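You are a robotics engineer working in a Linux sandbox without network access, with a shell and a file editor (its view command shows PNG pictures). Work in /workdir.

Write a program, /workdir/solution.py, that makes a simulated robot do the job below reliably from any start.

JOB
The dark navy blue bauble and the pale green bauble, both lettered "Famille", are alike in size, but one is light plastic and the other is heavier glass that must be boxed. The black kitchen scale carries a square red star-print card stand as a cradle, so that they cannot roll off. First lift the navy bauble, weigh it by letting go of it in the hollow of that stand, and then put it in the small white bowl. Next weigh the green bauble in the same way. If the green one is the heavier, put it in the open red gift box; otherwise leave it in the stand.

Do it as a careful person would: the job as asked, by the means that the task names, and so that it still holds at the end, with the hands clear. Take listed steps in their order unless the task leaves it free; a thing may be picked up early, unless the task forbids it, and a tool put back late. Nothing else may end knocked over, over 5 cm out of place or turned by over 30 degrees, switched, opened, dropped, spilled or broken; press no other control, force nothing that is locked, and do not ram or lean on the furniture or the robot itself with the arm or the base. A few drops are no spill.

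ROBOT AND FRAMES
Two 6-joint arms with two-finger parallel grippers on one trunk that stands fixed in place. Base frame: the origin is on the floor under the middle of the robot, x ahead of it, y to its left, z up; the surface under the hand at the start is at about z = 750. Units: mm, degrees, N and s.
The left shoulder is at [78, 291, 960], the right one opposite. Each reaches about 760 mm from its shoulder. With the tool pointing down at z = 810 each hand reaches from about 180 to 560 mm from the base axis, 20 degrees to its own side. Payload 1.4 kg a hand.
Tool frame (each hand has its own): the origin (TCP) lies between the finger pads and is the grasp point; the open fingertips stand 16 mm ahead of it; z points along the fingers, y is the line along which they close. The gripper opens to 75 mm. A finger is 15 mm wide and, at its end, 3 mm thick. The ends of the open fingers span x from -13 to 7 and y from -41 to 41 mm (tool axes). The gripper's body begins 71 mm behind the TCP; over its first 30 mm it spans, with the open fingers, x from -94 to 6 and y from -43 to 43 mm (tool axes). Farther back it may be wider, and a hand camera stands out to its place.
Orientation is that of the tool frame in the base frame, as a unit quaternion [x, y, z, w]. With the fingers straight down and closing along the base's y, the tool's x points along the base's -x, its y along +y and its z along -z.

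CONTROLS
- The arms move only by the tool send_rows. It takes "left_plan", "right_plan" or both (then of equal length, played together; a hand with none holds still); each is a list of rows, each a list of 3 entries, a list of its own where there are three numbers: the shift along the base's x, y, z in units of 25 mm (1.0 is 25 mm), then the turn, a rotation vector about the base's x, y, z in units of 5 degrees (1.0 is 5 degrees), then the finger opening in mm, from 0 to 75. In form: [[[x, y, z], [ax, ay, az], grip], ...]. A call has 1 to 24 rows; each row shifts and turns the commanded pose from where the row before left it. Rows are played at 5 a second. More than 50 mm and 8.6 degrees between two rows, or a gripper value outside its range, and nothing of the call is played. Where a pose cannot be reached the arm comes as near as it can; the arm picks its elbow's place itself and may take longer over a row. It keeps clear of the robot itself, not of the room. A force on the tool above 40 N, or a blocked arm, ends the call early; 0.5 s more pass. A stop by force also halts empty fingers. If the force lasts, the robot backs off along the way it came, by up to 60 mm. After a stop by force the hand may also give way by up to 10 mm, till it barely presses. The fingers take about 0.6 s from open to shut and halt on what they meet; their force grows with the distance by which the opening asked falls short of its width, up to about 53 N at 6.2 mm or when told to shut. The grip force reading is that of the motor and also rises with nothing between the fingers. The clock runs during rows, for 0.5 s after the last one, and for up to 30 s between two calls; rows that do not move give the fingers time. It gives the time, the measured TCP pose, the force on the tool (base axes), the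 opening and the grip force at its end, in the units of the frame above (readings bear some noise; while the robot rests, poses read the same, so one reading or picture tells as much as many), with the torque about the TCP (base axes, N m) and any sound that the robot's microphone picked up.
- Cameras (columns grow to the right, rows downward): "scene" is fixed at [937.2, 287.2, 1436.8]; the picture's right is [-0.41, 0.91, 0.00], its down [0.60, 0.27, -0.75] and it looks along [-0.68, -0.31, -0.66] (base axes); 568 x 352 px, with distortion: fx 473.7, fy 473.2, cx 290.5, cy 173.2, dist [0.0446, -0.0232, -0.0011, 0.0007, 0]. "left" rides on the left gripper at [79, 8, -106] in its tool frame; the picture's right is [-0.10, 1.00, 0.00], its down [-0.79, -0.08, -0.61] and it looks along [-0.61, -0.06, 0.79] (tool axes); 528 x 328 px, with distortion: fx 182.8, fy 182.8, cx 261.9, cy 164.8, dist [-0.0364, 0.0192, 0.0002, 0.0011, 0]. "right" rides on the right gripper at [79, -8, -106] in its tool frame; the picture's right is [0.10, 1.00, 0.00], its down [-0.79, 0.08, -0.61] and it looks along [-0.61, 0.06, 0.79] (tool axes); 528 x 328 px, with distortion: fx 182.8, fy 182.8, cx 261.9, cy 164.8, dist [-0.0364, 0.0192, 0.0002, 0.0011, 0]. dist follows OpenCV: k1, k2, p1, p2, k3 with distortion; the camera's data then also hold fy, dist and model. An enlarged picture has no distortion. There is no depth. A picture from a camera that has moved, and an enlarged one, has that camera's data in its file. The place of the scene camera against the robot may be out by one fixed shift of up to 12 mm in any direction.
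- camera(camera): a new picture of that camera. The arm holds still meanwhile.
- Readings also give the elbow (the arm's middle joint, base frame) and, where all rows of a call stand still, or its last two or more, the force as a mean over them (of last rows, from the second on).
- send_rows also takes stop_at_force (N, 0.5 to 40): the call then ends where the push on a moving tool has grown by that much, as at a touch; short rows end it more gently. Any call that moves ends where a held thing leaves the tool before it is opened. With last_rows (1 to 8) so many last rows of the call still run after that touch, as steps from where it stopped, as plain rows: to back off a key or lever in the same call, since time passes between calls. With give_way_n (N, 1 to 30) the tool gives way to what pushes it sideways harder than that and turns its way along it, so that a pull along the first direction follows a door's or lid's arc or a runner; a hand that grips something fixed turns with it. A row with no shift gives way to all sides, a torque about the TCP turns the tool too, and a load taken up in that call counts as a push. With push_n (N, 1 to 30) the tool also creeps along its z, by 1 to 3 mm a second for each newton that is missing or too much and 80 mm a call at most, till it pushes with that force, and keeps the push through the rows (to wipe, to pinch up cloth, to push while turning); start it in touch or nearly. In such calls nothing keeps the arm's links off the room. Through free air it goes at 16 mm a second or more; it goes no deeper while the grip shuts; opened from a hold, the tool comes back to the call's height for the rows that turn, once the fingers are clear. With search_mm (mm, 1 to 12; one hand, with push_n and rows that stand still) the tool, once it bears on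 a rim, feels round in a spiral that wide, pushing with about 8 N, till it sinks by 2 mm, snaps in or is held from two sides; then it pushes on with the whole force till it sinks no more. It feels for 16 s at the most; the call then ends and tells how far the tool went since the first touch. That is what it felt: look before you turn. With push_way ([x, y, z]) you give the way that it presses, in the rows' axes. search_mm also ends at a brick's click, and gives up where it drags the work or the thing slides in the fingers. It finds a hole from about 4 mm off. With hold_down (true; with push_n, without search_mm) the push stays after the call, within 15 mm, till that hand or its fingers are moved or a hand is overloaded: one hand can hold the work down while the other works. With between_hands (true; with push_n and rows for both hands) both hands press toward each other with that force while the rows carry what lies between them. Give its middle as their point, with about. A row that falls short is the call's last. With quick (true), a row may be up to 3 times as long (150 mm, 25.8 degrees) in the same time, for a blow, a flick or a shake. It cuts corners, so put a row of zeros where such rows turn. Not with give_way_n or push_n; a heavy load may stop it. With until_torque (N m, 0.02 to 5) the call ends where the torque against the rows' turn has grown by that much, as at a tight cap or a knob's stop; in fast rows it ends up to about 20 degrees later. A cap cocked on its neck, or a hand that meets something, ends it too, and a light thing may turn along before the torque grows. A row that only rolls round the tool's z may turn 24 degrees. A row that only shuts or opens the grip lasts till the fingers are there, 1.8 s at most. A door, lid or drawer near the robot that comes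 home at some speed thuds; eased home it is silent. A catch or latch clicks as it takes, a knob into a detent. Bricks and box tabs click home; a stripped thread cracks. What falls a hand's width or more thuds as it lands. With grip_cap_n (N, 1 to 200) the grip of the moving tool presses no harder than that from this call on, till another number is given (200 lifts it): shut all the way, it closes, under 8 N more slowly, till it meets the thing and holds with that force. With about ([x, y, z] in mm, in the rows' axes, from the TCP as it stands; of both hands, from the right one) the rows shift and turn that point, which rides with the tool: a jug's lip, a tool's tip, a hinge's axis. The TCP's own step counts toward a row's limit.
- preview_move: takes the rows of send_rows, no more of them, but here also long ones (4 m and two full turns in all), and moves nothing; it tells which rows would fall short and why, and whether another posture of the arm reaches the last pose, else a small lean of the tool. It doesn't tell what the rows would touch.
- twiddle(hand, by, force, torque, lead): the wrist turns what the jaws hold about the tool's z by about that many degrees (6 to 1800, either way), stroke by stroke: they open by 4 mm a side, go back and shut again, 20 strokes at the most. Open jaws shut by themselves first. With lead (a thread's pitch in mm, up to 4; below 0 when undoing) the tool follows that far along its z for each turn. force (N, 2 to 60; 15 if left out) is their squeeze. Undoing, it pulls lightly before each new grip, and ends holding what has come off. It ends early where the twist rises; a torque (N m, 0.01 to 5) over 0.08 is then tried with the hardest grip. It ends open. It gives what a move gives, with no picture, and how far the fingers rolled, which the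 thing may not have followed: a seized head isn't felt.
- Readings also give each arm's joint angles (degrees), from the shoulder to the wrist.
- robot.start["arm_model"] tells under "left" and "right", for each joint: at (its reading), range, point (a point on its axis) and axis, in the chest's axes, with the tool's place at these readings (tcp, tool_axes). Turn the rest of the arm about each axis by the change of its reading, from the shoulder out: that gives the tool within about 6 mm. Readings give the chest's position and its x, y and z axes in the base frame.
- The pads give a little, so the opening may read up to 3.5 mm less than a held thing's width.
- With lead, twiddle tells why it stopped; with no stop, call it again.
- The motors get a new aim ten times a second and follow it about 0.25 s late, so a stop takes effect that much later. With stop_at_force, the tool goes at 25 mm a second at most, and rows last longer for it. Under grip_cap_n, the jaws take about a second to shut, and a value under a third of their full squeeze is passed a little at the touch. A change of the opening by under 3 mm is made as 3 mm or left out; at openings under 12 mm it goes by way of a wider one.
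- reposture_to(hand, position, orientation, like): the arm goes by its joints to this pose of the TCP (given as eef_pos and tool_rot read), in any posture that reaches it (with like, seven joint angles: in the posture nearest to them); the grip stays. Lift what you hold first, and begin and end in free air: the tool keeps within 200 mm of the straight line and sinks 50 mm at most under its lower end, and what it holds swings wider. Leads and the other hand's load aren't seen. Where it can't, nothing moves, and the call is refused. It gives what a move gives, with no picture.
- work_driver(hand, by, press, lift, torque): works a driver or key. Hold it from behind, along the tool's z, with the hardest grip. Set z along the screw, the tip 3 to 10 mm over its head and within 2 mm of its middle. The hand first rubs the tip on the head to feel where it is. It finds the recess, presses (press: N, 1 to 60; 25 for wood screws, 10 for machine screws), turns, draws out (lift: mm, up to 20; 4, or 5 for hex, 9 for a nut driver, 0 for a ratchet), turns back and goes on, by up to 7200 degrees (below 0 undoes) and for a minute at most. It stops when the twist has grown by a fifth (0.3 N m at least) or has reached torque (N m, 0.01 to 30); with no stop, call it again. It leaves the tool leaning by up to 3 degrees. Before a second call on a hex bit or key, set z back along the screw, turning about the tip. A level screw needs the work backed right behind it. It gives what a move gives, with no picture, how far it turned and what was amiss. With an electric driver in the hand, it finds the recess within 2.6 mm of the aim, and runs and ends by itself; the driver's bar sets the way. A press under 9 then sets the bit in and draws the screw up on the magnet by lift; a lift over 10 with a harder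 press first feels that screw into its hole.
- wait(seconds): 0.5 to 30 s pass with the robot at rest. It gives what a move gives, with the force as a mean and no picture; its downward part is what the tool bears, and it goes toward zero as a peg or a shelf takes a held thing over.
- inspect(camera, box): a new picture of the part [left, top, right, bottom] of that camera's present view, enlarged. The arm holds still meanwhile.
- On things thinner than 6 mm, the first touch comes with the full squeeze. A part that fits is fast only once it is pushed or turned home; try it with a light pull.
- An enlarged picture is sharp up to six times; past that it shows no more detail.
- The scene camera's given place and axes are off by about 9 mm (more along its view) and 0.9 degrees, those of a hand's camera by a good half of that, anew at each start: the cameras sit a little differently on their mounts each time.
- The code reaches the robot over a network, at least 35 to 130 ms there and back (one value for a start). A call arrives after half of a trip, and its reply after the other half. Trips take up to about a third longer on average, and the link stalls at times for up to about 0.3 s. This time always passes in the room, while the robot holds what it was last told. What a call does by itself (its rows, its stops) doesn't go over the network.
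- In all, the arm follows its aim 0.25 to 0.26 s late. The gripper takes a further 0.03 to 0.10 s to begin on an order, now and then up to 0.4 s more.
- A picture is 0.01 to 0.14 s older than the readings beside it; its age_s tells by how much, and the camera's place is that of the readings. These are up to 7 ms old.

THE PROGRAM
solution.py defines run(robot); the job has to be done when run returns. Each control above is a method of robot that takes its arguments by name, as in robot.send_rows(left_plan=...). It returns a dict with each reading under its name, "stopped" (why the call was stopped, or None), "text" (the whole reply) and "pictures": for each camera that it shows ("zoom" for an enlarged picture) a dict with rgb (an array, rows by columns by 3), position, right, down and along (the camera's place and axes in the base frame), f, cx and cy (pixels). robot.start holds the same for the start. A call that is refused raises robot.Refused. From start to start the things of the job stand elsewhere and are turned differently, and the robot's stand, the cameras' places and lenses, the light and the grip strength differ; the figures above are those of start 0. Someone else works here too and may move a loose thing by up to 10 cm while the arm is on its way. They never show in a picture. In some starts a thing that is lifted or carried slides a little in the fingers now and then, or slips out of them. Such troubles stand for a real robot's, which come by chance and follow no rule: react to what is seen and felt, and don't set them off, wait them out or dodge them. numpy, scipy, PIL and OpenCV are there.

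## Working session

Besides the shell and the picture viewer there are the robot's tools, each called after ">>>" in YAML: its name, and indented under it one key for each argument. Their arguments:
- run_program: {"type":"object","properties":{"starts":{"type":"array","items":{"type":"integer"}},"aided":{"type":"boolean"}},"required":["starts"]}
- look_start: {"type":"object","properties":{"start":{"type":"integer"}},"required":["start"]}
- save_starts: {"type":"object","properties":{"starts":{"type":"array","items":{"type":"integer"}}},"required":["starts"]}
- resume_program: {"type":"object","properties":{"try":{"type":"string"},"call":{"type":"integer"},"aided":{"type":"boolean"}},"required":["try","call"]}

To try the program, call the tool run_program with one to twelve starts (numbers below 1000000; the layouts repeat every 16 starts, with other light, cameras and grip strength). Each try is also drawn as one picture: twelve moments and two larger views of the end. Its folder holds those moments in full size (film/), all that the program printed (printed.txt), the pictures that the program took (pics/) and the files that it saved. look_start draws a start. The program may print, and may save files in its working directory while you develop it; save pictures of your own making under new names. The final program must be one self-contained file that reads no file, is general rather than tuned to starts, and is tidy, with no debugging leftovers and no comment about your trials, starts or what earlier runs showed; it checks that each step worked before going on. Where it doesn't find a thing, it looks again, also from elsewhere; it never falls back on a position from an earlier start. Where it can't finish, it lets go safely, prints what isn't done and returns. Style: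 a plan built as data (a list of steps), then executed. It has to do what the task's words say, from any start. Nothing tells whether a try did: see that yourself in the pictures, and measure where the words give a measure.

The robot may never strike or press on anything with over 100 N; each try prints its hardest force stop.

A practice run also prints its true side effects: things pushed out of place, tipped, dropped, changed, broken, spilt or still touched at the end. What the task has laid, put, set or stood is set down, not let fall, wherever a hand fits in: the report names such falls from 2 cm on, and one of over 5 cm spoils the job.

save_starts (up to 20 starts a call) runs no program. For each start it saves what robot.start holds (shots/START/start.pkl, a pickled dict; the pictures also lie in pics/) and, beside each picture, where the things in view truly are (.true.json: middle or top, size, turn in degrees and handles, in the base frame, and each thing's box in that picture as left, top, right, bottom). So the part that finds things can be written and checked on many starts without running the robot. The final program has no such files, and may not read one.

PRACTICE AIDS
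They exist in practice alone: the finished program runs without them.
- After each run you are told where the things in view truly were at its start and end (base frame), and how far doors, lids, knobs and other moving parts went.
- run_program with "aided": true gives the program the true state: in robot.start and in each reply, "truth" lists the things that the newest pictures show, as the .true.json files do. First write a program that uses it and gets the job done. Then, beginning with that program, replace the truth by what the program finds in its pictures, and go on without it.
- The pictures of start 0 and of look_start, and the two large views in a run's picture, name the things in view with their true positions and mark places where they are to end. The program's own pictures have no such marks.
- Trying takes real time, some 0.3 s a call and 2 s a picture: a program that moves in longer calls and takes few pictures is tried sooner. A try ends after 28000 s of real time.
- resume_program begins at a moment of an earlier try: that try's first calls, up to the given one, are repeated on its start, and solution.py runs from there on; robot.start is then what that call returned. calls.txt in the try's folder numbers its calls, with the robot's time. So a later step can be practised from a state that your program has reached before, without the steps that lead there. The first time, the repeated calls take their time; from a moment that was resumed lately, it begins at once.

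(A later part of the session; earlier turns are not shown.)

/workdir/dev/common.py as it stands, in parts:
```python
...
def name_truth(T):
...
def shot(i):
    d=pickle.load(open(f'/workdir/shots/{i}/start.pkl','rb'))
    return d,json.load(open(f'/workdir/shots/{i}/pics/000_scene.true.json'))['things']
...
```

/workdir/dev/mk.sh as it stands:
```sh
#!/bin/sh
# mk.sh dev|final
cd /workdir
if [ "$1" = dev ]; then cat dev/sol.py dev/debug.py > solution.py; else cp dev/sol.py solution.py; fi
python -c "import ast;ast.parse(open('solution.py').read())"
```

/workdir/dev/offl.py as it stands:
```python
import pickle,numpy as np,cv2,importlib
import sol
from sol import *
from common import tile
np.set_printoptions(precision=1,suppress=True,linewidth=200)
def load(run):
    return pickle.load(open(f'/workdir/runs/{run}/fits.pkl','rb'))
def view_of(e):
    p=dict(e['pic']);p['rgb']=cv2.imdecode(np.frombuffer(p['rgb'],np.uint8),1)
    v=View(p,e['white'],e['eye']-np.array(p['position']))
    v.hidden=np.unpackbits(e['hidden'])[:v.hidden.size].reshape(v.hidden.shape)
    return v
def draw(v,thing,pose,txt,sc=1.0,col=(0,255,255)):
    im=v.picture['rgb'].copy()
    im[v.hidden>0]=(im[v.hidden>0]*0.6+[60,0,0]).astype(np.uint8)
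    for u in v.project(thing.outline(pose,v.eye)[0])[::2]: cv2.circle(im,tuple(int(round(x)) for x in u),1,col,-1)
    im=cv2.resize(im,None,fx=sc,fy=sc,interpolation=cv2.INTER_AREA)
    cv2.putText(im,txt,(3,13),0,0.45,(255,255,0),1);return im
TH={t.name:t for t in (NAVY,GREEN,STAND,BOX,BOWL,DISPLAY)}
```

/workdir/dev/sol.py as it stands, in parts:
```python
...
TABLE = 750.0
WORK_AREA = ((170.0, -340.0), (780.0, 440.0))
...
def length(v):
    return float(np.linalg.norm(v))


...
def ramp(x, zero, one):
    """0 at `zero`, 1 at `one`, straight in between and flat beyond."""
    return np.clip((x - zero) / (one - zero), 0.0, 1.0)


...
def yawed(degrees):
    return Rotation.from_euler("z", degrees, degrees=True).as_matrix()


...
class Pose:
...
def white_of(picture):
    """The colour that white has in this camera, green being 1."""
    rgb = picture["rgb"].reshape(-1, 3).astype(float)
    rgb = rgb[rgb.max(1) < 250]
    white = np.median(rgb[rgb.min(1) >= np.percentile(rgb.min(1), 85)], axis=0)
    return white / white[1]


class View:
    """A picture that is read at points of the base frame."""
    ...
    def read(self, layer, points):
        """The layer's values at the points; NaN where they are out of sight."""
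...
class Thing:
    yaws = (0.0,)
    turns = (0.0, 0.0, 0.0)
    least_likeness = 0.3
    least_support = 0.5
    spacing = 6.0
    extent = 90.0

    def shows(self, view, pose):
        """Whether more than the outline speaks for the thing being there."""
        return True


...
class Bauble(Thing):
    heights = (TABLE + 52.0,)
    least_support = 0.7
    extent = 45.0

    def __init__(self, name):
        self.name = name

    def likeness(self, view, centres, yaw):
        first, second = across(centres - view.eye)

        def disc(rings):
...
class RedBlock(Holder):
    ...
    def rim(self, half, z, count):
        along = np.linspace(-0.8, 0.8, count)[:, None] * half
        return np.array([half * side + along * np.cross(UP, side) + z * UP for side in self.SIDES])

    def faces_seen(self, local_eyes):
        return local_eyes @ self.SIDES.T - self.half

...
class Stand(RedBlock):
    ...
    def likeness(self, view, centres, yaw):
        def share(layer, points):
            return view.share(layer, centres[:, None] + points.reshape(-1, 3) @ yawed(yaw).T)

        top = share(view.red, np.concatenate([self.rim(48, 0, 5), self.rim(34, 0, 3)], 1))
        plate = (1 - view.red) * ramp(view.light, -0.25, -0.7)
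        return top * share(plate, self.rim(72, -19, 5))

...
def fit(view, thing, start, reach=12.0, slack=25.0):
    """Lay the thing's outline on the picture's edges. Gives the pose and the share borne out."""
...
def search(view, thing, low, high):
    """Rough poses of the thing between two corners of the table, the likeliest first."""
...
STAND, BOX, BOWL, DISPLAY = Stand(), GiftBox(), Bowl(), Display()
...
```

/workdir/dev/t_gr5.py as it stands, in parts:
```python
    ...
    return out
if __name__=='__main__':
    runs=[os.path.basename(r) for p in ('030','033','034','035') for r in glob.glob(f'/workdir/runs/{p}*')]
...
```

View /workdir/dev/m1.png

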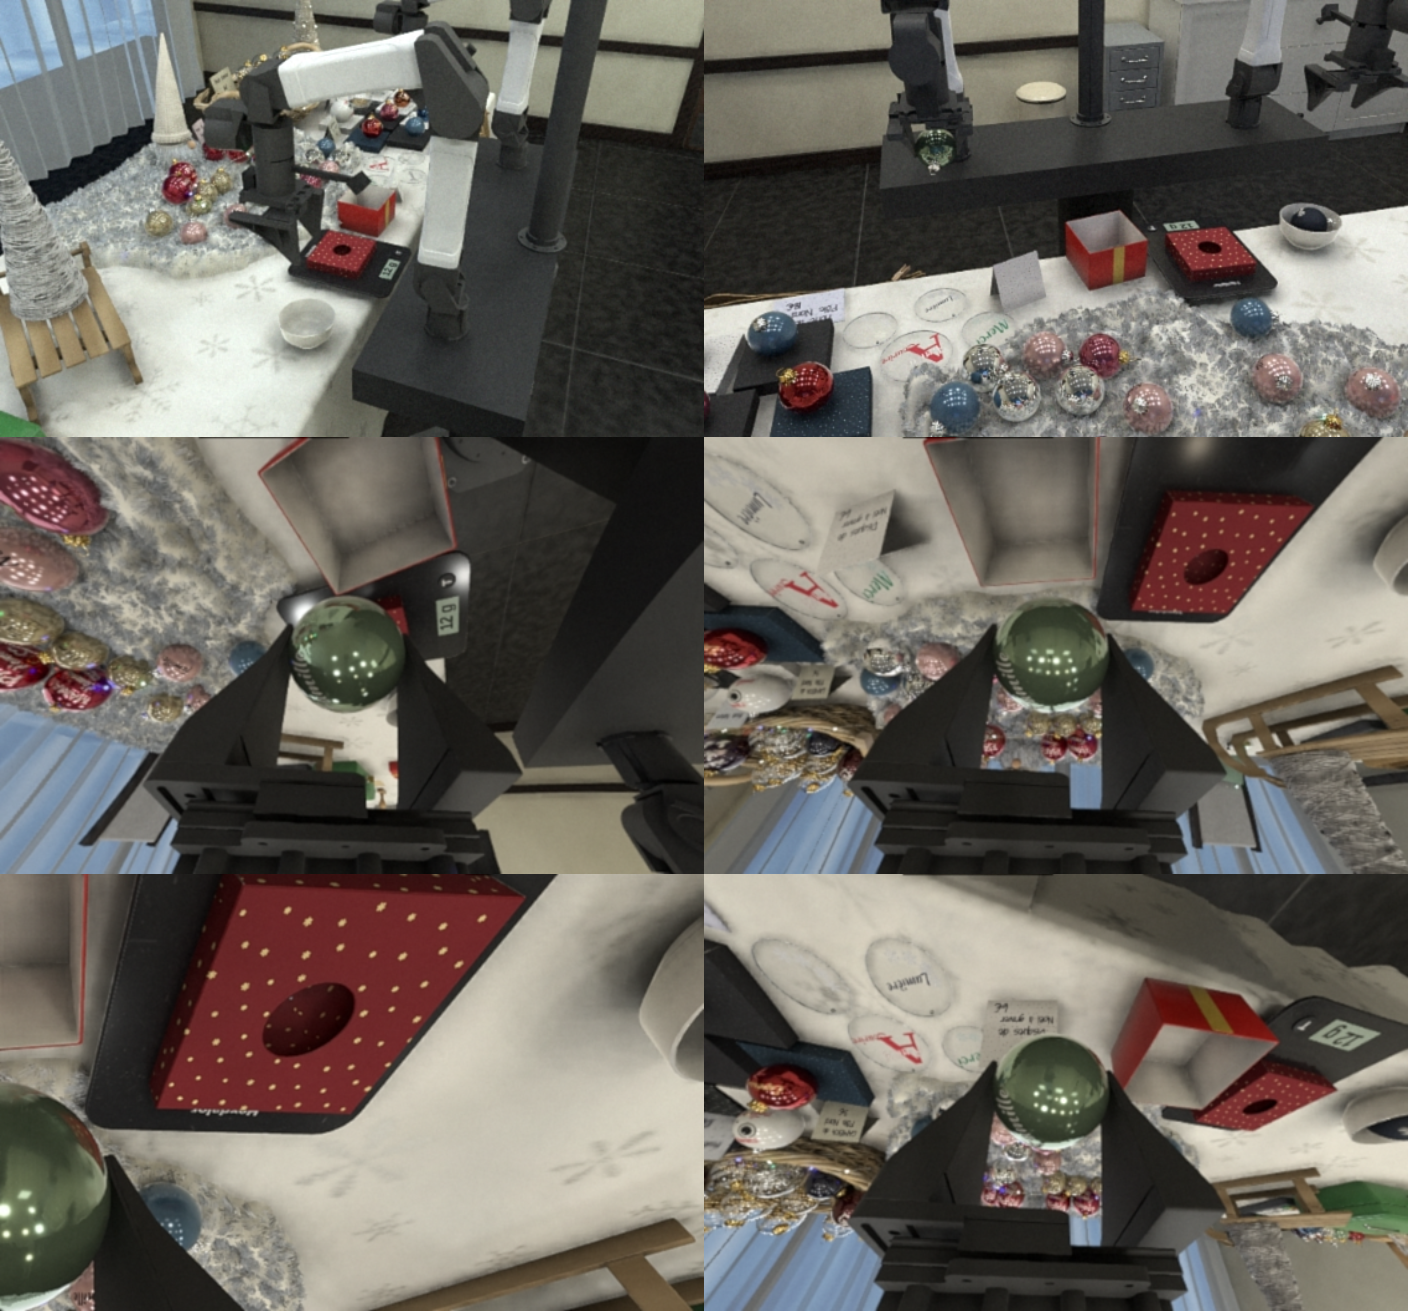

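```bash
cd /workdir/dev; cat > t_marg.py <<'E'
from offl import *
import glob,sys
from collections import defaultdict
runs=sorted(p.split('/')[-2] for p in glob.glob('/workdir/runs/03[03-9]_*/fits.pkl')+glob.glob('/workdir/runs/04*/fits.pkl'))
out=defaultdict(list)
for r in runs:
    L=load(r)
    for i,e in enumerate(L):
        if e['reach']==14.0 and e['thing']!='fingers':
            v=view_of(e); t=TH[e['thing']]; p=Pose(*e['start'])
            lk=t.likeness(v,p.at[None],p.yaw)[0]
            nxt=L[i+2]['sup'] if i+2<len(L) and L[i+2]['thing']==e['thing'] and L[i+2]['reach'] in(6.0,5.0) else -1
            out[e['thing']].append((round(float(lk),2),round(L[i+1]['sup'],2),round(nxt,2),r,e['call']))
for k,v in out.items():
    good=[x for x in v if x[2]>=0.7]; bad=[x for x in v if x[2]<0.7]
    print(k,len(good),'lk pct',np.percentile([x[0] for x in good],[0,5,25,50]).round(2).tolist(),'sup1',np.percentile([x[1] for x in good],[0,5,25,50]).round(2).tolist(),'sup2',np.percentile([x[2] for x in good],[0,5,25,50]).round(2).tolist())
    print('   lowest',sorted(good)[:4]); print('   rejected',len(bad),sorted(bad,key=lambda x:-x[2])[:8])
E
python t_marg.py
```

```text
navy bauble 145 lk pct [0.59, 0.62, 0.65, 0.68] sup1 [0.92, 0.99, 1.0, 1.0] sup2 [0.99, 1.0, 1.0, 1.0]
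   lowest [(0.59, 1.0, 1.0, '030_start14', 13), (0.59, 1.0, 1.0, '036_start14', 13), (0.6, 1.0, 1.0, '030_start13', 95), (0.6, 1.0, 1.0, '034_start103', 13)]
   rejected 0 []
red card stand 134 lk pct [0.58, 0.61, 0.66, 0.69] sup1 [0.97, 1.0, 1.0, 1.0] sup2 [0.97, 1.0, 1.0, 1.0]
   lowest [(0.58, 1.0, 1.0, '037_start835412', 44), (0.59, 1.0, 1.0, '034_start15', 203), (0.6, 1.0, 1.0, '034_start322', 191), (0.61, 1.0, 1.0, '030_start14', 201)]
   rejected 0 []
scale's display 76 lk pct [0.32, 0.51, 0.92, 0.97] sup1 [1.0, 1.0, 1.0, 1.0] sup2 [1.0, 1.0, 1.0, 1.0]
   lowest [(0.32, 1.0, 1.0, '034_start211', 232), (0.35, 1.0, 1.0, '030_start8', 73), (0.41, 1.0, 1.0, '035_start8', 73), (0.46, 1.0, 1.0, '030_start8', 324)]
   rejected 10 [(0.52, 0.54, 0.61, '030_start8', 216), (0.48, 0.7, 0.55, '030_start8', 225), (0.52, 0.53, 0.5, '035_start8', 319), (0.5, 0.62, 0.5, '035_start8', 328), (0.67, 0.59, 0.49, '030_start8', 207), (0.5, 0.53, 0.41, '035_start8', 310), (0.51, 0.5, 0.38, '035_start8', 427), (0.58, 0.41, 0.37, '036_start3', 203)]
white bowl 66 lk pct [0.42, 0.44, 0.5, 0.54] sup1 [0.9, 0.92, 0.97, 0.99] sup2 [0.98, 0.99, 1.0, 1.0]
   lowest [(0.42, 0.97, 1.0, '035_start0', 160), (0.43, 1.0, 1.0, '035_start8', 111), (0.44, 0.9, 1.0, '030_start8', 115), (0.44, 0.92, 1.0, '034_start103', 117)]
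   rejected 0 []
green bauble 148 lk pct [0.6, 0.84, 0.89, 0.91] sup1 [0.47, 0.79, 0.93, 0.98] sup2 [0.97, 0.99, 1.0, 1.0]
   lowest [(0.6, 0.65, 0.98, '037_start779410', 188), (0.68, 1.0, 1.0, '036_start3', 358), (0.68, 1.0, 1.0, '036_start3', 397), (0.68, 1.0, 1.0, '036_start3', 436)]
   rejected 19 [(0.49, 0.35, 0.63, '036_start3', 411), (0.5, 0.46, 0.62, '036_start3', 287), (0.5, 0.46, 0.62, '036_start3', 290), (0.48, 0.44, 0.62, '036_start3', 363), (0.49, 0.35, 0.6, '036_start3', 328), (0.48, 0.49, 0.6, '036_start3', 366), (0.49, 0.36, 0.57, '036_start3', 402), (0.48, 0.38, 0.56, '036_start3', 405)]
gift box 58 lk pct [0.3, 0.48, 0.58, 0.7] sup1 [0.75, 0.81, 0.89, 0.94] sup2 [0.97, 0.98, 0.99, 1.0]
   lowest [(0.3, 0.94, 1.0, '037_start377539', 245), (0.36, 0.75, 0.99, '037_start269441', 254), (0.42, 0.83, 1.0, '030_start14', 293), (0.49, 0.82, 1.0, '034_start12', 293)]
   rejected 8 [(0.71, 0.53, 0.63, '036_start14', 376), (0.45, 0.5, 0.56, '037_start989830', 250), (0.31, 0.35, 0.25, '037_start835412', 335), (0.52, 0.41, -1, '030_start14', 293), (0.44, 0.36, -1, '034_start322', 258), (0.39, 0.45, -1, '034_start322', 258), (0.42, 0.27, -1, '037_start835412', 342), (0.34, 0.28, -1, '037_start835412', 342)]
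```

```bash
cd /workdir/dev; cat > t_bx.py <<'E'
from offl import *
cases=[('036_start14',376),('037_start989830',250),('037_start377539',245),('037_start269441',254),('030_start14',293),('034_start322',258)]
ims=[]
for r,c in cases:
    L=load(r)
    i=[i for i,e in enumerate(L) if e['call']==c and e['reach']==14.0][0]
    for e in (L[i+1],L[i+2]):
        v=view_of(e); im=draw(v,BOX,Pose(*e['pose']),f"{r} {e['call']} {e['sup']:.2f}")
        ims.append(cv2.resize(im,(400,280)))
im=np.vstack([np.hstack(ims[i:i+4]) for i in range(0,len(ims),4)])
cv2.imwrite('m1.png',im[...,::-1])
E
python t_bx.py; cd ..; grep -n "gift box" runs/037_start989830/printed.txt | cut -c1-150;  grep -n "gift box" runs/036_start14/printed.txt | cut -c1-150
for t in "gift box" "white bow" "red card" "navy baub" "green bau"; do echo $t; cat runs/03[0-7]_*/printed.txt | grep "track . $t" | sed 's/.*sup \([0-9.]*\).*/\1/' | sort -n | head -12 | tr '\n' ' '; echo; done
```

```text
5:   survey gift box [ 322. -116.  822.] [ 482. -172.  822.] [ 498. -220.  822.]
129:   [251 258.7] spot r gift box [ 304.8 -126.9  818.3] sup 0.56 off [26.6 16.4 93.4]
131:   [255 261.9] spot r gift box [311.3 -99.4 820.9] sup 1.00 off [  1.6 -24.2  89.9]
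133:   [259 263.9] spot r gift box [309.6 -97.3 820.4] sup 1.00 off [ 8.5 -1.5 93.9]
136:   [265 270.0] track r gift box [308.3 -98.3 820.7] sup 1.00 off [ 0.2 -0.3 48.9]
138:   [269 274.5] track r gift box [307.6 -99.  821. ] sup 1.00 off [-0.1 -0.2 11.5]
140:   [272 277.5] track r gift box [307.2 -99.4 821.1] sup 0.97 off [-0.1 -0.1 -9.8]
6:   survey gift box [314. -68. 822.] [754.  44. 822.] [ 706. -188.  822.]
175:   [377 404.0] spot l gift box [318.5 -64.9 836.4] sup 0.63 off [-4.   5.1 86.5] true [-17. -11. 106.] at [332. -63. 822.]
177:   [381 407.1] spot l gift box [326.4 -50.7 815.4] sup 1.00 off [-11.  -14.  112.1] true [-12. -12. 112.] at [332. -63. 822.]
179:   [385 408.9] spot l gift box [328.  -51.4 816. ] sup 1.00 off [-4.1 -0.6 91.8] true [-5.  1. 91.] at [332. -63. 822.]
182:   [391 415.1] track l gift box [331.  -52.3 816.2] sup 1.00 off [ 3.5 -0.4 43.6] true [ 0.  3. 45.] at [332. -63. 822.]
184:   [394 418.5] track l gift box [332.9 -53.  816.3] sup 1.00 off [ 1.9  1.3 12. ] true [-1.  4. 14.] at [332. -63. 822.]
186:   [397 421.4] track l gift box [333.2 -53.8 816.3] sup 0.98 off [ 2.   0.4 -8.7] true [-1.  4. -7.] at [332. -63. 822.]
gift box
0.94 0.95 0.95 0.95 0.95 0.95 0.95 0.95 0.96 0.96 0.96 0.96 
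white bow
1.00 1.00 1.00 1.00 1.00 1.00 1.00 1.00 1.00 1.00 1.00 1.00 
red card
1.00 1.00 1.00 1.00 1.00 1.00 1.00 1.00 1.00 1.00 1.00 1.00 
navy baub
0.96 0.96 0.96 0.97 0.97 0.97 0.97 0.98 0.98 0.98 0.99 0.99 
green bau
0.87 0.88 0.89 0.90 0.90 0.90 0.90 0.90 0.91 0.91 0.92 0.92 
```

View /workdir/dev/m1.png

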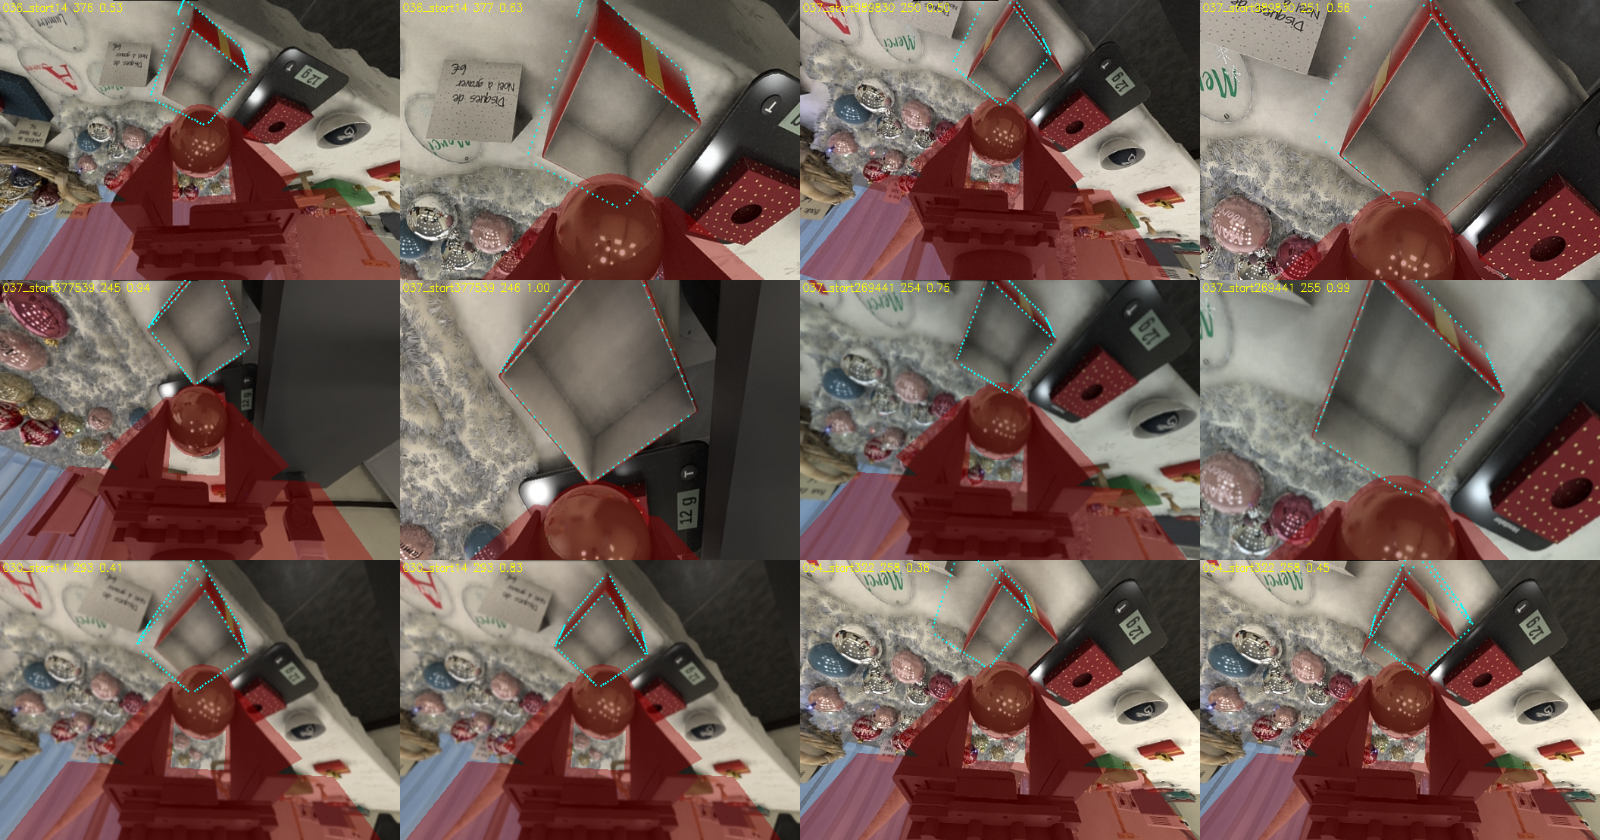

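```bash
cd /workdir/dev; cat common.py | head -40; cat t_scene.py; cat > t_bx2.py <<'E'
from offl import *
import glob,sys,json
from multiprocessing import Pool
from PIL import Image
class NewBox(GiftBox):
    K=7;W=0.5;lo=0.04;hi=0.1
    def likeness(self, view, centres, yaw):
        turn = yawed(yaw)
        def share(layer, points, weights=1.0):
            return view.share(layer, centres[:, None] + points.reshape(-1, 3) @ turn.T, weights)
        walls = np.concatenate([self.rim(self.half, z, 4) for z in (-10, -34, -58)], 1)
        facing = np.repeat(np.maximum(self.faces_seen((view.eye - centres) @ turn), 0), walls.shape[1], 1)
        lining = ramp(np.hypot(view.warm - 0.05, view.cool), 0.22, 0.12) * ramp(view.light, -1.9, -1.4) * ramp(view.rough, 0.08, 0.04)
        opening = share(lining, np.concatenate([self.rim(41, 0, 4), self.rim(20, 0, 2)], 1))
        paper = np.maximum(view.red, ramp(view.cool, -0.3, -0.5))
        before = share(view.red, self.rim(66, -72, 12), facing)
        line = ramp(cv2.morphologyEx(view.warm, cv2.MORPH_TOPHAT, np.ones((9, 9))), self.lo, self.hi)
        lip = share(cv2.dilate(np.maximum(line, view.red), np.ones((self.K, self.K))), self.rim(self.half, 0, 6))
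        return ((1-self.W)*share(paper, walls, facing)+self.W*lip) * opening - 0.7 * before
def cases():
    out=[]
    for p in sorted(glob.glob('/workdir/runs/0[23]*_*/fits.pkl')):
        r=p.split('/')[-2]
        if int(r[:3])<24: continue
        L=load(r); seen=set()
        good=[e for e in L if e['thing']=='gift box' and e['sup']>0.9 and e['reach']==6.0]
        for e in L:
            if e['thing']=='gift box' and e['reach']==14.0 and e['call'] not in seen and good:
                seen.add(e['call']); g=min(good,key=lambda g:abs(g['call']-e['call']))
                out.append((r,e,g['pose'][0],abs(g['call']-e['call'])))
    return out
def one(a):
    (r,e,t,dc),kw=a
    B=NewBox(); B.__dict__.update(kw)
    v=view_of(e); c=search(v,B,t[:2]-137,t[:2]+150)
    if not c: return r,e['call'],0,999,0,0
    p,lk=c[0]; q,s=fit(v,B,fit(v,B,p,14.0)[0],5.0)
    return r,e['call'],round(float(lk),2),round(length((p.at-t)[:2])),round(s,2),round(float(c[1][1]),2) if len(c)>1 else 0
if __name__=='__main__':
    C=cases(); print(len(C))
    for kw in (dict(W=0),dict(W=.5,K=7),dict(W=.5,K=5),dict(W=.65,K=7),dict(W=.5,K=9)):
        with Pool(4) as P: R=P.map(one,[(c,kw) for c in C])
        A=np.array([x[2:] for x in R],float)
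        print(kw,'lk',np.percentile(A[:,0],[0,5,50]).round(2).tolist(),'err',np.percentile(A[:,1],[50,90,100]),'sup',np.percentile(A[:,2],[0,5,50]).round(2).tolist(),'2nd',np.percentile(A[:,3],[50,100]).round(2).tolist())
        print('   ',sorted(R,key=lambda x:x[4])[:4]); print('   ',sorted(R,key=lambda x:x[2])[:3])
E
nproc; time python t_bx2.py
```

```text
import pickle,json,glob,numpy as np,cv2
from PIL import Image
np.set_printoptions(precision=1,suppress=True,linewidth=200)
def proj(p,P):
    d=np.atleast_2d(P)-p['position'];z=d@p['along'];x=d@p['right']/z;y=d@p['down']/z
    if 'dist' in p:
        k=p['dist'];r2=x*x+y*y;s=1+k[0]*r2+k[1]*r2*r2
        x,y=x*s+2*k[2]*x*y+k[3]*(r2+2*x*x),y*s+k[2]*(r2+2*y*y)+2*k[3]*x*y
    return np.c_[p['cx']+p['f']*x,p['cy']+p.get('fy',p['f'])*y]
def name_truth(T):
    o={}
    for t in T[:5]:
        n=t['name']
        if n=='bauble':
            if 'navy' not in o and not o: o['navy']=np.array(t['centre'])
            elif 'green' not in o and 'box' not in o: o['green']=np.array(t['centre'])
        elif 'top' in t:
            o[{'r':'stand','b':'bowl','g':'box'}[n[0]]]=np.r_[t['top'],t['yaw']]
        else: break
    return o
def shot(i):
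    d=pickle.load(open(f'/workdir/shots/{i}/start.pkl','rb'))
    return d,json.load(open(f'/workdir/shots/{i}/pics/000_scene.true.json'))['things']
def tile(ims,cols,out='/workdir/dev/m1.png'):
    H=max(i.shape[0] for i in ims)+2;W=max(i.shape[1] for i in ims)+2
    ims=[np.pad(i,((0,H-i.shape[0]),(0,W-i.shape[1]),(0,0))) for i in ims]
    while len(ims)%cols: ims.append(np.zeros_like(ims[0]))
    Image.fromarray(np.vstack([np.hstack(ims[i:i+cols]) for i in range(0,len(ims),cols)])).save(out)
from common import *
from percep import *
import time,sys
TH=dict(navy=NAVY,green=GREEN,stand=STAND,box=BOX,bowl=BOWL)
ims=[]
for i in [int(a) for a in sys.argv[1:]] or range(20):
    d,T=shot(i);p=d['pictures']['scene'];v=View(p,white_of(p));im=cv2.resize(p['rgb'],None,fx=1.5,fy=1.5)
    tr=name_truth(T);s=f'{i:2d}';t0=time.time()
    for n,th in TH.items():
        f=search(v,th,(130,-550),(800,600))
        pose,sup=fit(v,th,f[0][0],slack=10)
        e=np.linalg.norm(f[0][0].at[:2]-tr[n][:2]) if n in tr else -1
        s+=f' | {n} {f[0][1]:.2f}/{f[1][1] if len(f)>1 else 0:.2f} e{e:3.0f} s{sup:.2f}'
        for u in v.project(th.outline(pose,v.eye)[0]): cv2.circle(im,tuple(int(round(a*1.5+.25)) for a in u),0,(0,255,255),-1)
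    print(s,f'{time.time()-t0:.1f}s');ims.append(im)
tile(ims[:6],2)
2
69
{'W': 0} lk [0.0, 0.45, 0.64] err [  7.  25. 999.] sup [0.0, 0.37, 0.94] 2nd [0.39, 0.63]
    [('037_start835412', 342, 0, 999, 0, 0), ('037_start835412', 335, 0.15, 176, 0.22, 0.13), ('033_start1', 273, 0.73, 25, 0.31, 0.45), ('030_start14', 293, 0.56, 59, 0.35, 0.5)]
    [('037_start835412', 342, 0, 999, 0, 0), ('037_start835412', 335, 0.15, 176, 0.22, 0.13), ('037_start377539', 245, 0.32, 19, 0.95, 0.22)]
{'W': 0.5, 'K': 7} lk [0.02, 0.52, 0.69] err [  1.   1. 191.] sup [0.12, 0.78, 0.94] 2nd [0.29, 0.39]
    [('037_start835412', 342, 0.02, 191, 0.12, 0.01), ('037_start269441', 254, 0.52, 1, 0.75, 0.26), ('030_start0', 283, 0.6, 1, 0.76, 0.23), ('033_start1', 273, 0.69, 1, 0.78, 0.34)]
    [('037_start835412', 342, 0.02, 191, 0.12, 0.01), ('037_start835412', 335, 0.28, 7, 0.82, 0.18), ('034_start322', 258, 0.51, 1, 0.92, 0.29)]
{'W': 0.5, 'K': 5} lk [0.01, 0.5, 0.68] err [  1.   1. 186.] sup [0.14, 0.78, 0.94] 2nd [0.27, 0.38]
    [('037_start835412', 342, 0.01, 186, 0.14, 0), ('037_start269441', 254, 0.52, 1, 0.75, 0.24), ('030_start0', 283, 0.57, 1, 0.76, 0.22), ('033_start1', 273, 0.68, 1, 0.78, 0.33)]
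    [('037_start835412', 342, 0.01, 186, 0.14, 0), ('037_start835412', 335, 0.27, 7, 0.82, 0.17), ('033_start6', 266, 0.49, 1, 0.98, 0.2)]
{'W': 0.65, 'K': 7} lk [0.03, 0.56, 0.71] err [  1.   1. 191.] sup [0.12, 0.78, 0.94] 2nd [0.29, 0.35]
    [('037_start835412', 342, 0.03, 191, 0.12, 0.01), ('037_start269441', 254, 0.57, 1, 0.75, 0.24), ('030_start0', 283, 0.62, 1, 0.76, 0.26), ('033_start1', 273, 0.69, 1, 0.78, 0.29)]
    [('037_start835412', 342, 0.03, 191, 0.12, 0.01), ('037_start835412', 335, 0.37, 7, 0.82, 0.21), ('030_start14', 293, 0.54, 1, 0.83, 0.31)]
{'W': 0.5, 'K': 9} lk [0.02, 0.53, 0.71] err [  1.   1. 191.] sup [0.12, 0.78, 0.94] 2nd [0.3, 0.4]
    [('037_start835412', 342, 0.02, 191, 0.12, 0.01), ('037_start269441', 254, 0.53, 1, 0.75, 0.26), ('030_start0', 283, 0.61, 1, 0.76, 0.25), ('033_start1', 273, 0.7, 1, 0.78, 0.35)]
    [('037_start835412', 342, 0.02, 191, 0.12, 0.01), ('037_start835412', 335, 0.3, 7, 0.82, 0.19), ('034_start322', 258, 0.53, 1, 0.92, 0.31)]
real	1m39.209s
user	3m13.507s
sys	0m1.654s
```

```bash
cd /workdir/dev; sed -i 's/t\[:2\]-137/t[:2]-140/; s/for kw in (.*):$/for kw in (dict(W=0),dict(W=.65,K=7),dict(W=.65,K=9)):/' t_bx2.py; python t_bx2.py; cat > t_bx3.py <<'E'
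from t_bx2 import *
from common import shot,name_truth
def scenes():
    out=[]
    for i in range(20):
        d,T=shot(i); out.append((str(i),d['pictures']['scene'],name_truth(T).get('box')))
    return out
def one2(a):
    (n,p,t),kw=a
    B=NewBox(); B.__dict__.update(kw); v=View(p,white_of(p))
    c=search(v,B,*WORK_AREA)
    rk=sorted([(lk*(0.2+fit(v,B,q,slack=10.0)[1]),lk,q) for q,lk in c],key=lambda x:-x[0])
    return n,round(float(rk[0][1]),2),round(length((rk[0][2].at[:2]-t[:2]))),round(float(rk[0][0]),2),round(float(rk[1][0]),2)
if __name__=='__main__':
    C=[c for c in scenes() if c[2] is not None]
    for kw in (dict(W=0),dict(W=.65,K=7),dict(W=.5,K=7)):
        with Pool(2) as P: R=P.map(one2,[(c,kw) for c in C])
        print(kw,R)
E
python t_bx3.py
```

```text
69
{'W': 0} lk [0.0, 0.43, 0.65] err [  6.   17.6 999. ] sup [0.0, 0.53, 0.93] 2nd [0.39, 0.57]
    [('037_start835412', 342, 0, 999, 0, 0), ('037_start835412', 335, 0.18, 163, 0.15, 0.15), ('037_start989830', 250, 0.46, 46, 0.4, 0.43), ('034_start322', 258, 0.45, 28, 0.48, 0.45)]
    [('037_start835412', 342, 0, 999, 0, 0), ('037_start835412', 335, 0.18, 163, 0.15, 0.15), ('037_start377539', 245, 0.26, 23, 0.61, 0.19)]
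{'W': 0.65, 'K': 7} lk [0.03, 0.51, 0.64] err [  6.   6. 192.] sup [0.14, 0.78, 0.94] 2nd [0.28, 0.36]
    [('037_start835412', 342, 0.03, 192, 0.14, 0.01), ('037_start269441', 254, 0.5, 6, 0.75, 0.23), ('030_start0', 283, 0.54, 6, 0.76, 0.28), ('033_start1', 273, 0.6, 6, 0.78, 0.27)]
    [('037_start835412', 342, 0.03, 192, 0.14, 0.01), ('037_start835412', 335, 0.39, 6, 0.82, 0.2), ('037_start377539', 245, 0.48, 6, 0.95, 0.18)]
{'W': 0.65, 'K': 9} lk [0.03, 0.56, 0.68] err [  6.   6. 204.] sup [0.01, 0.78, 0.94] 2nd [0.3, 0.38]
    [('037_start835412', 342, 0.03, 204, 0.01, 0.02), ('037_start269441', 254, 0.56, 6, 0.75, 0.26), ('030_start0', 283, 0.57, 6, 0.76, 0.29), ('033_start1', 273, 0.64, 6, 0.78, 0.29)]
    [('037_start835412', 342, 0.03, 204, 0.01, 0.02), ('037_start835412', 335, 0.43, 6, 0.82, 0.21), ('037_start377539', 245, 0.52, 6, 0.95, 0.2)]
{'W': 0} [('0', 0.65, 15, 0.57, 0.16), ('1', 0.9, 31, 0.73, 0.11), ('2', 0.69, 16, 0.52, 0.26), ('3', 0.66, 60, 0.53, 0.23), ('4', 0.76, 21, 0.59, 0.14), ('5', 0.8, 20, 0.71, 0.17), ('6', 0.67, 28, 0.59, 0.17), ('7', 0.78, 10, 0.71, 0.15), ('8', 0.88, 9, 0.79, 0.14), ('9', 0.96, 11, 0.71, 0.16), ('11', 0.82, 16, 0.72, 0.16), ('12', 0.76, 8, 0.63, 0.16), ('13', 0.7, 25, 0.62, 0.19), ('14', 0.73, 19, 0.64, 0.23), ('15', 0.82, 18, 0.54, 0.16), ('16', 0.74, 18, 0.63, 0.21), ('17', 0.79, 2, 0.46, 0.12), ('18', 0.69, 17, 0.53, 0.13), ('19', 0.75, 16, 0.68, 0.16)]
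{'W': 0.65, 'K': 7} [('0', 0.66, 22, 0.59, 0.11), ('1', 0.9, 31, 0.73, 0.13), ('2', 0.66, 20, 0.49, 0.18), ('3', 0.7, 52, 0.53, 0.13), ('4', 0.75, 13, 0.61, 0.11), ('5', 0.84, 20, 0.75, 0.12), ('6', 0.66, 28, 0.57, 0.1), ('7', 0.72, 10, 0.66, 0.13), ('8', 0.74, 9, 0.66, 0.1), ('9', 0.89, 11, 0.65, 0.12), ('11', 0.68, 9, 0.6, 0.13), ('12', 0.82, 8, 0.67, 0.11), ('13', 0.73, 25, 0.65, 0.12), ('14', 0.68, 19, 0.6, 0.17), ('15', 0.68, 10, 0.49, 0.12), ('16', 0.74, 18, 0.66, 0.2), ('17', 0.59, 2, 0.34, 0.11), ('18', 0.58, 17, 0.45, 0.11), ('19', 0.76, 16, 0.69, 0.13)]
{'W': 0.5, 'K': 7} [('0', 0.64, 22, 0.58, 0.11), ('1', 0.9, 31, 0.73, 0.12), ('2', 0.67, 16, 0.5, 0.19), ('3', 0.69, 52, 0.52, 0.15), ('4', 0.74, 13, 0.6, 0.12), ('5', 0.83, 20, 0.74, 0.12), ('6', 0.66, 28, 0.58, 0.13), ('7', 0.74, 10, 0.67, 0.13), ('8', 0.77, 9, 0.69, 0.11), ('9', 0.9, 11, 0.67, 0.12), ('11', 0.7, 16, 0.61, 0.13), ('12', 0.81, 8, 0.66, 0.11), ('13', 0.72, 25, 0.64, 0.13), ('14', 0.69, 19, 0.61, 0.18), ('15', 0.71, 10, 0.51, 0.13), ('16', 0.74, 18, 0.65, 0.2), ('17', 0.64, 2, 0.37, 0.11), ('18', 0.61, 17, 0.47, 0.11), ('19', 0.76, 16, 0.69, 0.13)]
```

```bash
cd /workdir; python - <<'E'
p='dev/sol.py'; s=open(p).read()
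def rep(a,b):
    global s
    assert s.count(a)==1,a
    s=s.replace(a,b)
rep('''        before = share(view.red, self.rim(66, -72, 12), facing)
        return share(paper, walls, facing) * opening - 0.7 * before
''','''        line = ramp(cv2.morphologyEx(view.warm, cv2.MORPH_TOPHAT, np.ones((9, 9))), 0.04, 0.1)
        lip = share(cv2.dilate(np.maximum(line, view.red), np.ones((7, 7))), self.rim(self.half, 0, 6))
        before = share(view.red, self.rim(66, -72, 12), facing)
        return (0.35 * share(paper, walls, facing) + 0.65 * lip) * opening - 0.7 * before
''')
rep('''    def likeness(self, view, centres, yaw):
        turn = yawed(yaw)
''','''    def likeness(self, view, centres, yaw):
        """A thin red lip and red walls round a plain lining, with nothing red before their foot."""
        turn = yawed(yaw)
''')
rep("    least_support = 0.5\n","    least_support = 0.7\n")
rep("    heights = (TABLE + 52.0,)\n    least_support = 0.7\n","    heights = (TABLE + 52.0,)\n")
open(p,'w').write(s)
E
sh dev/mk.sh dev; grep -n least_support dev/sol.py
```

```text
198:    least_support = 0.7
884:            if support >= thing.least_support and thing.shows(view, pose):
900:        if support < thing.least_support or length(pose.at - last.at) > 25 or not thing.shows(view, pose):
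988:        if support > holder.least_support and length(exact.at - pose.at) < 25:
```

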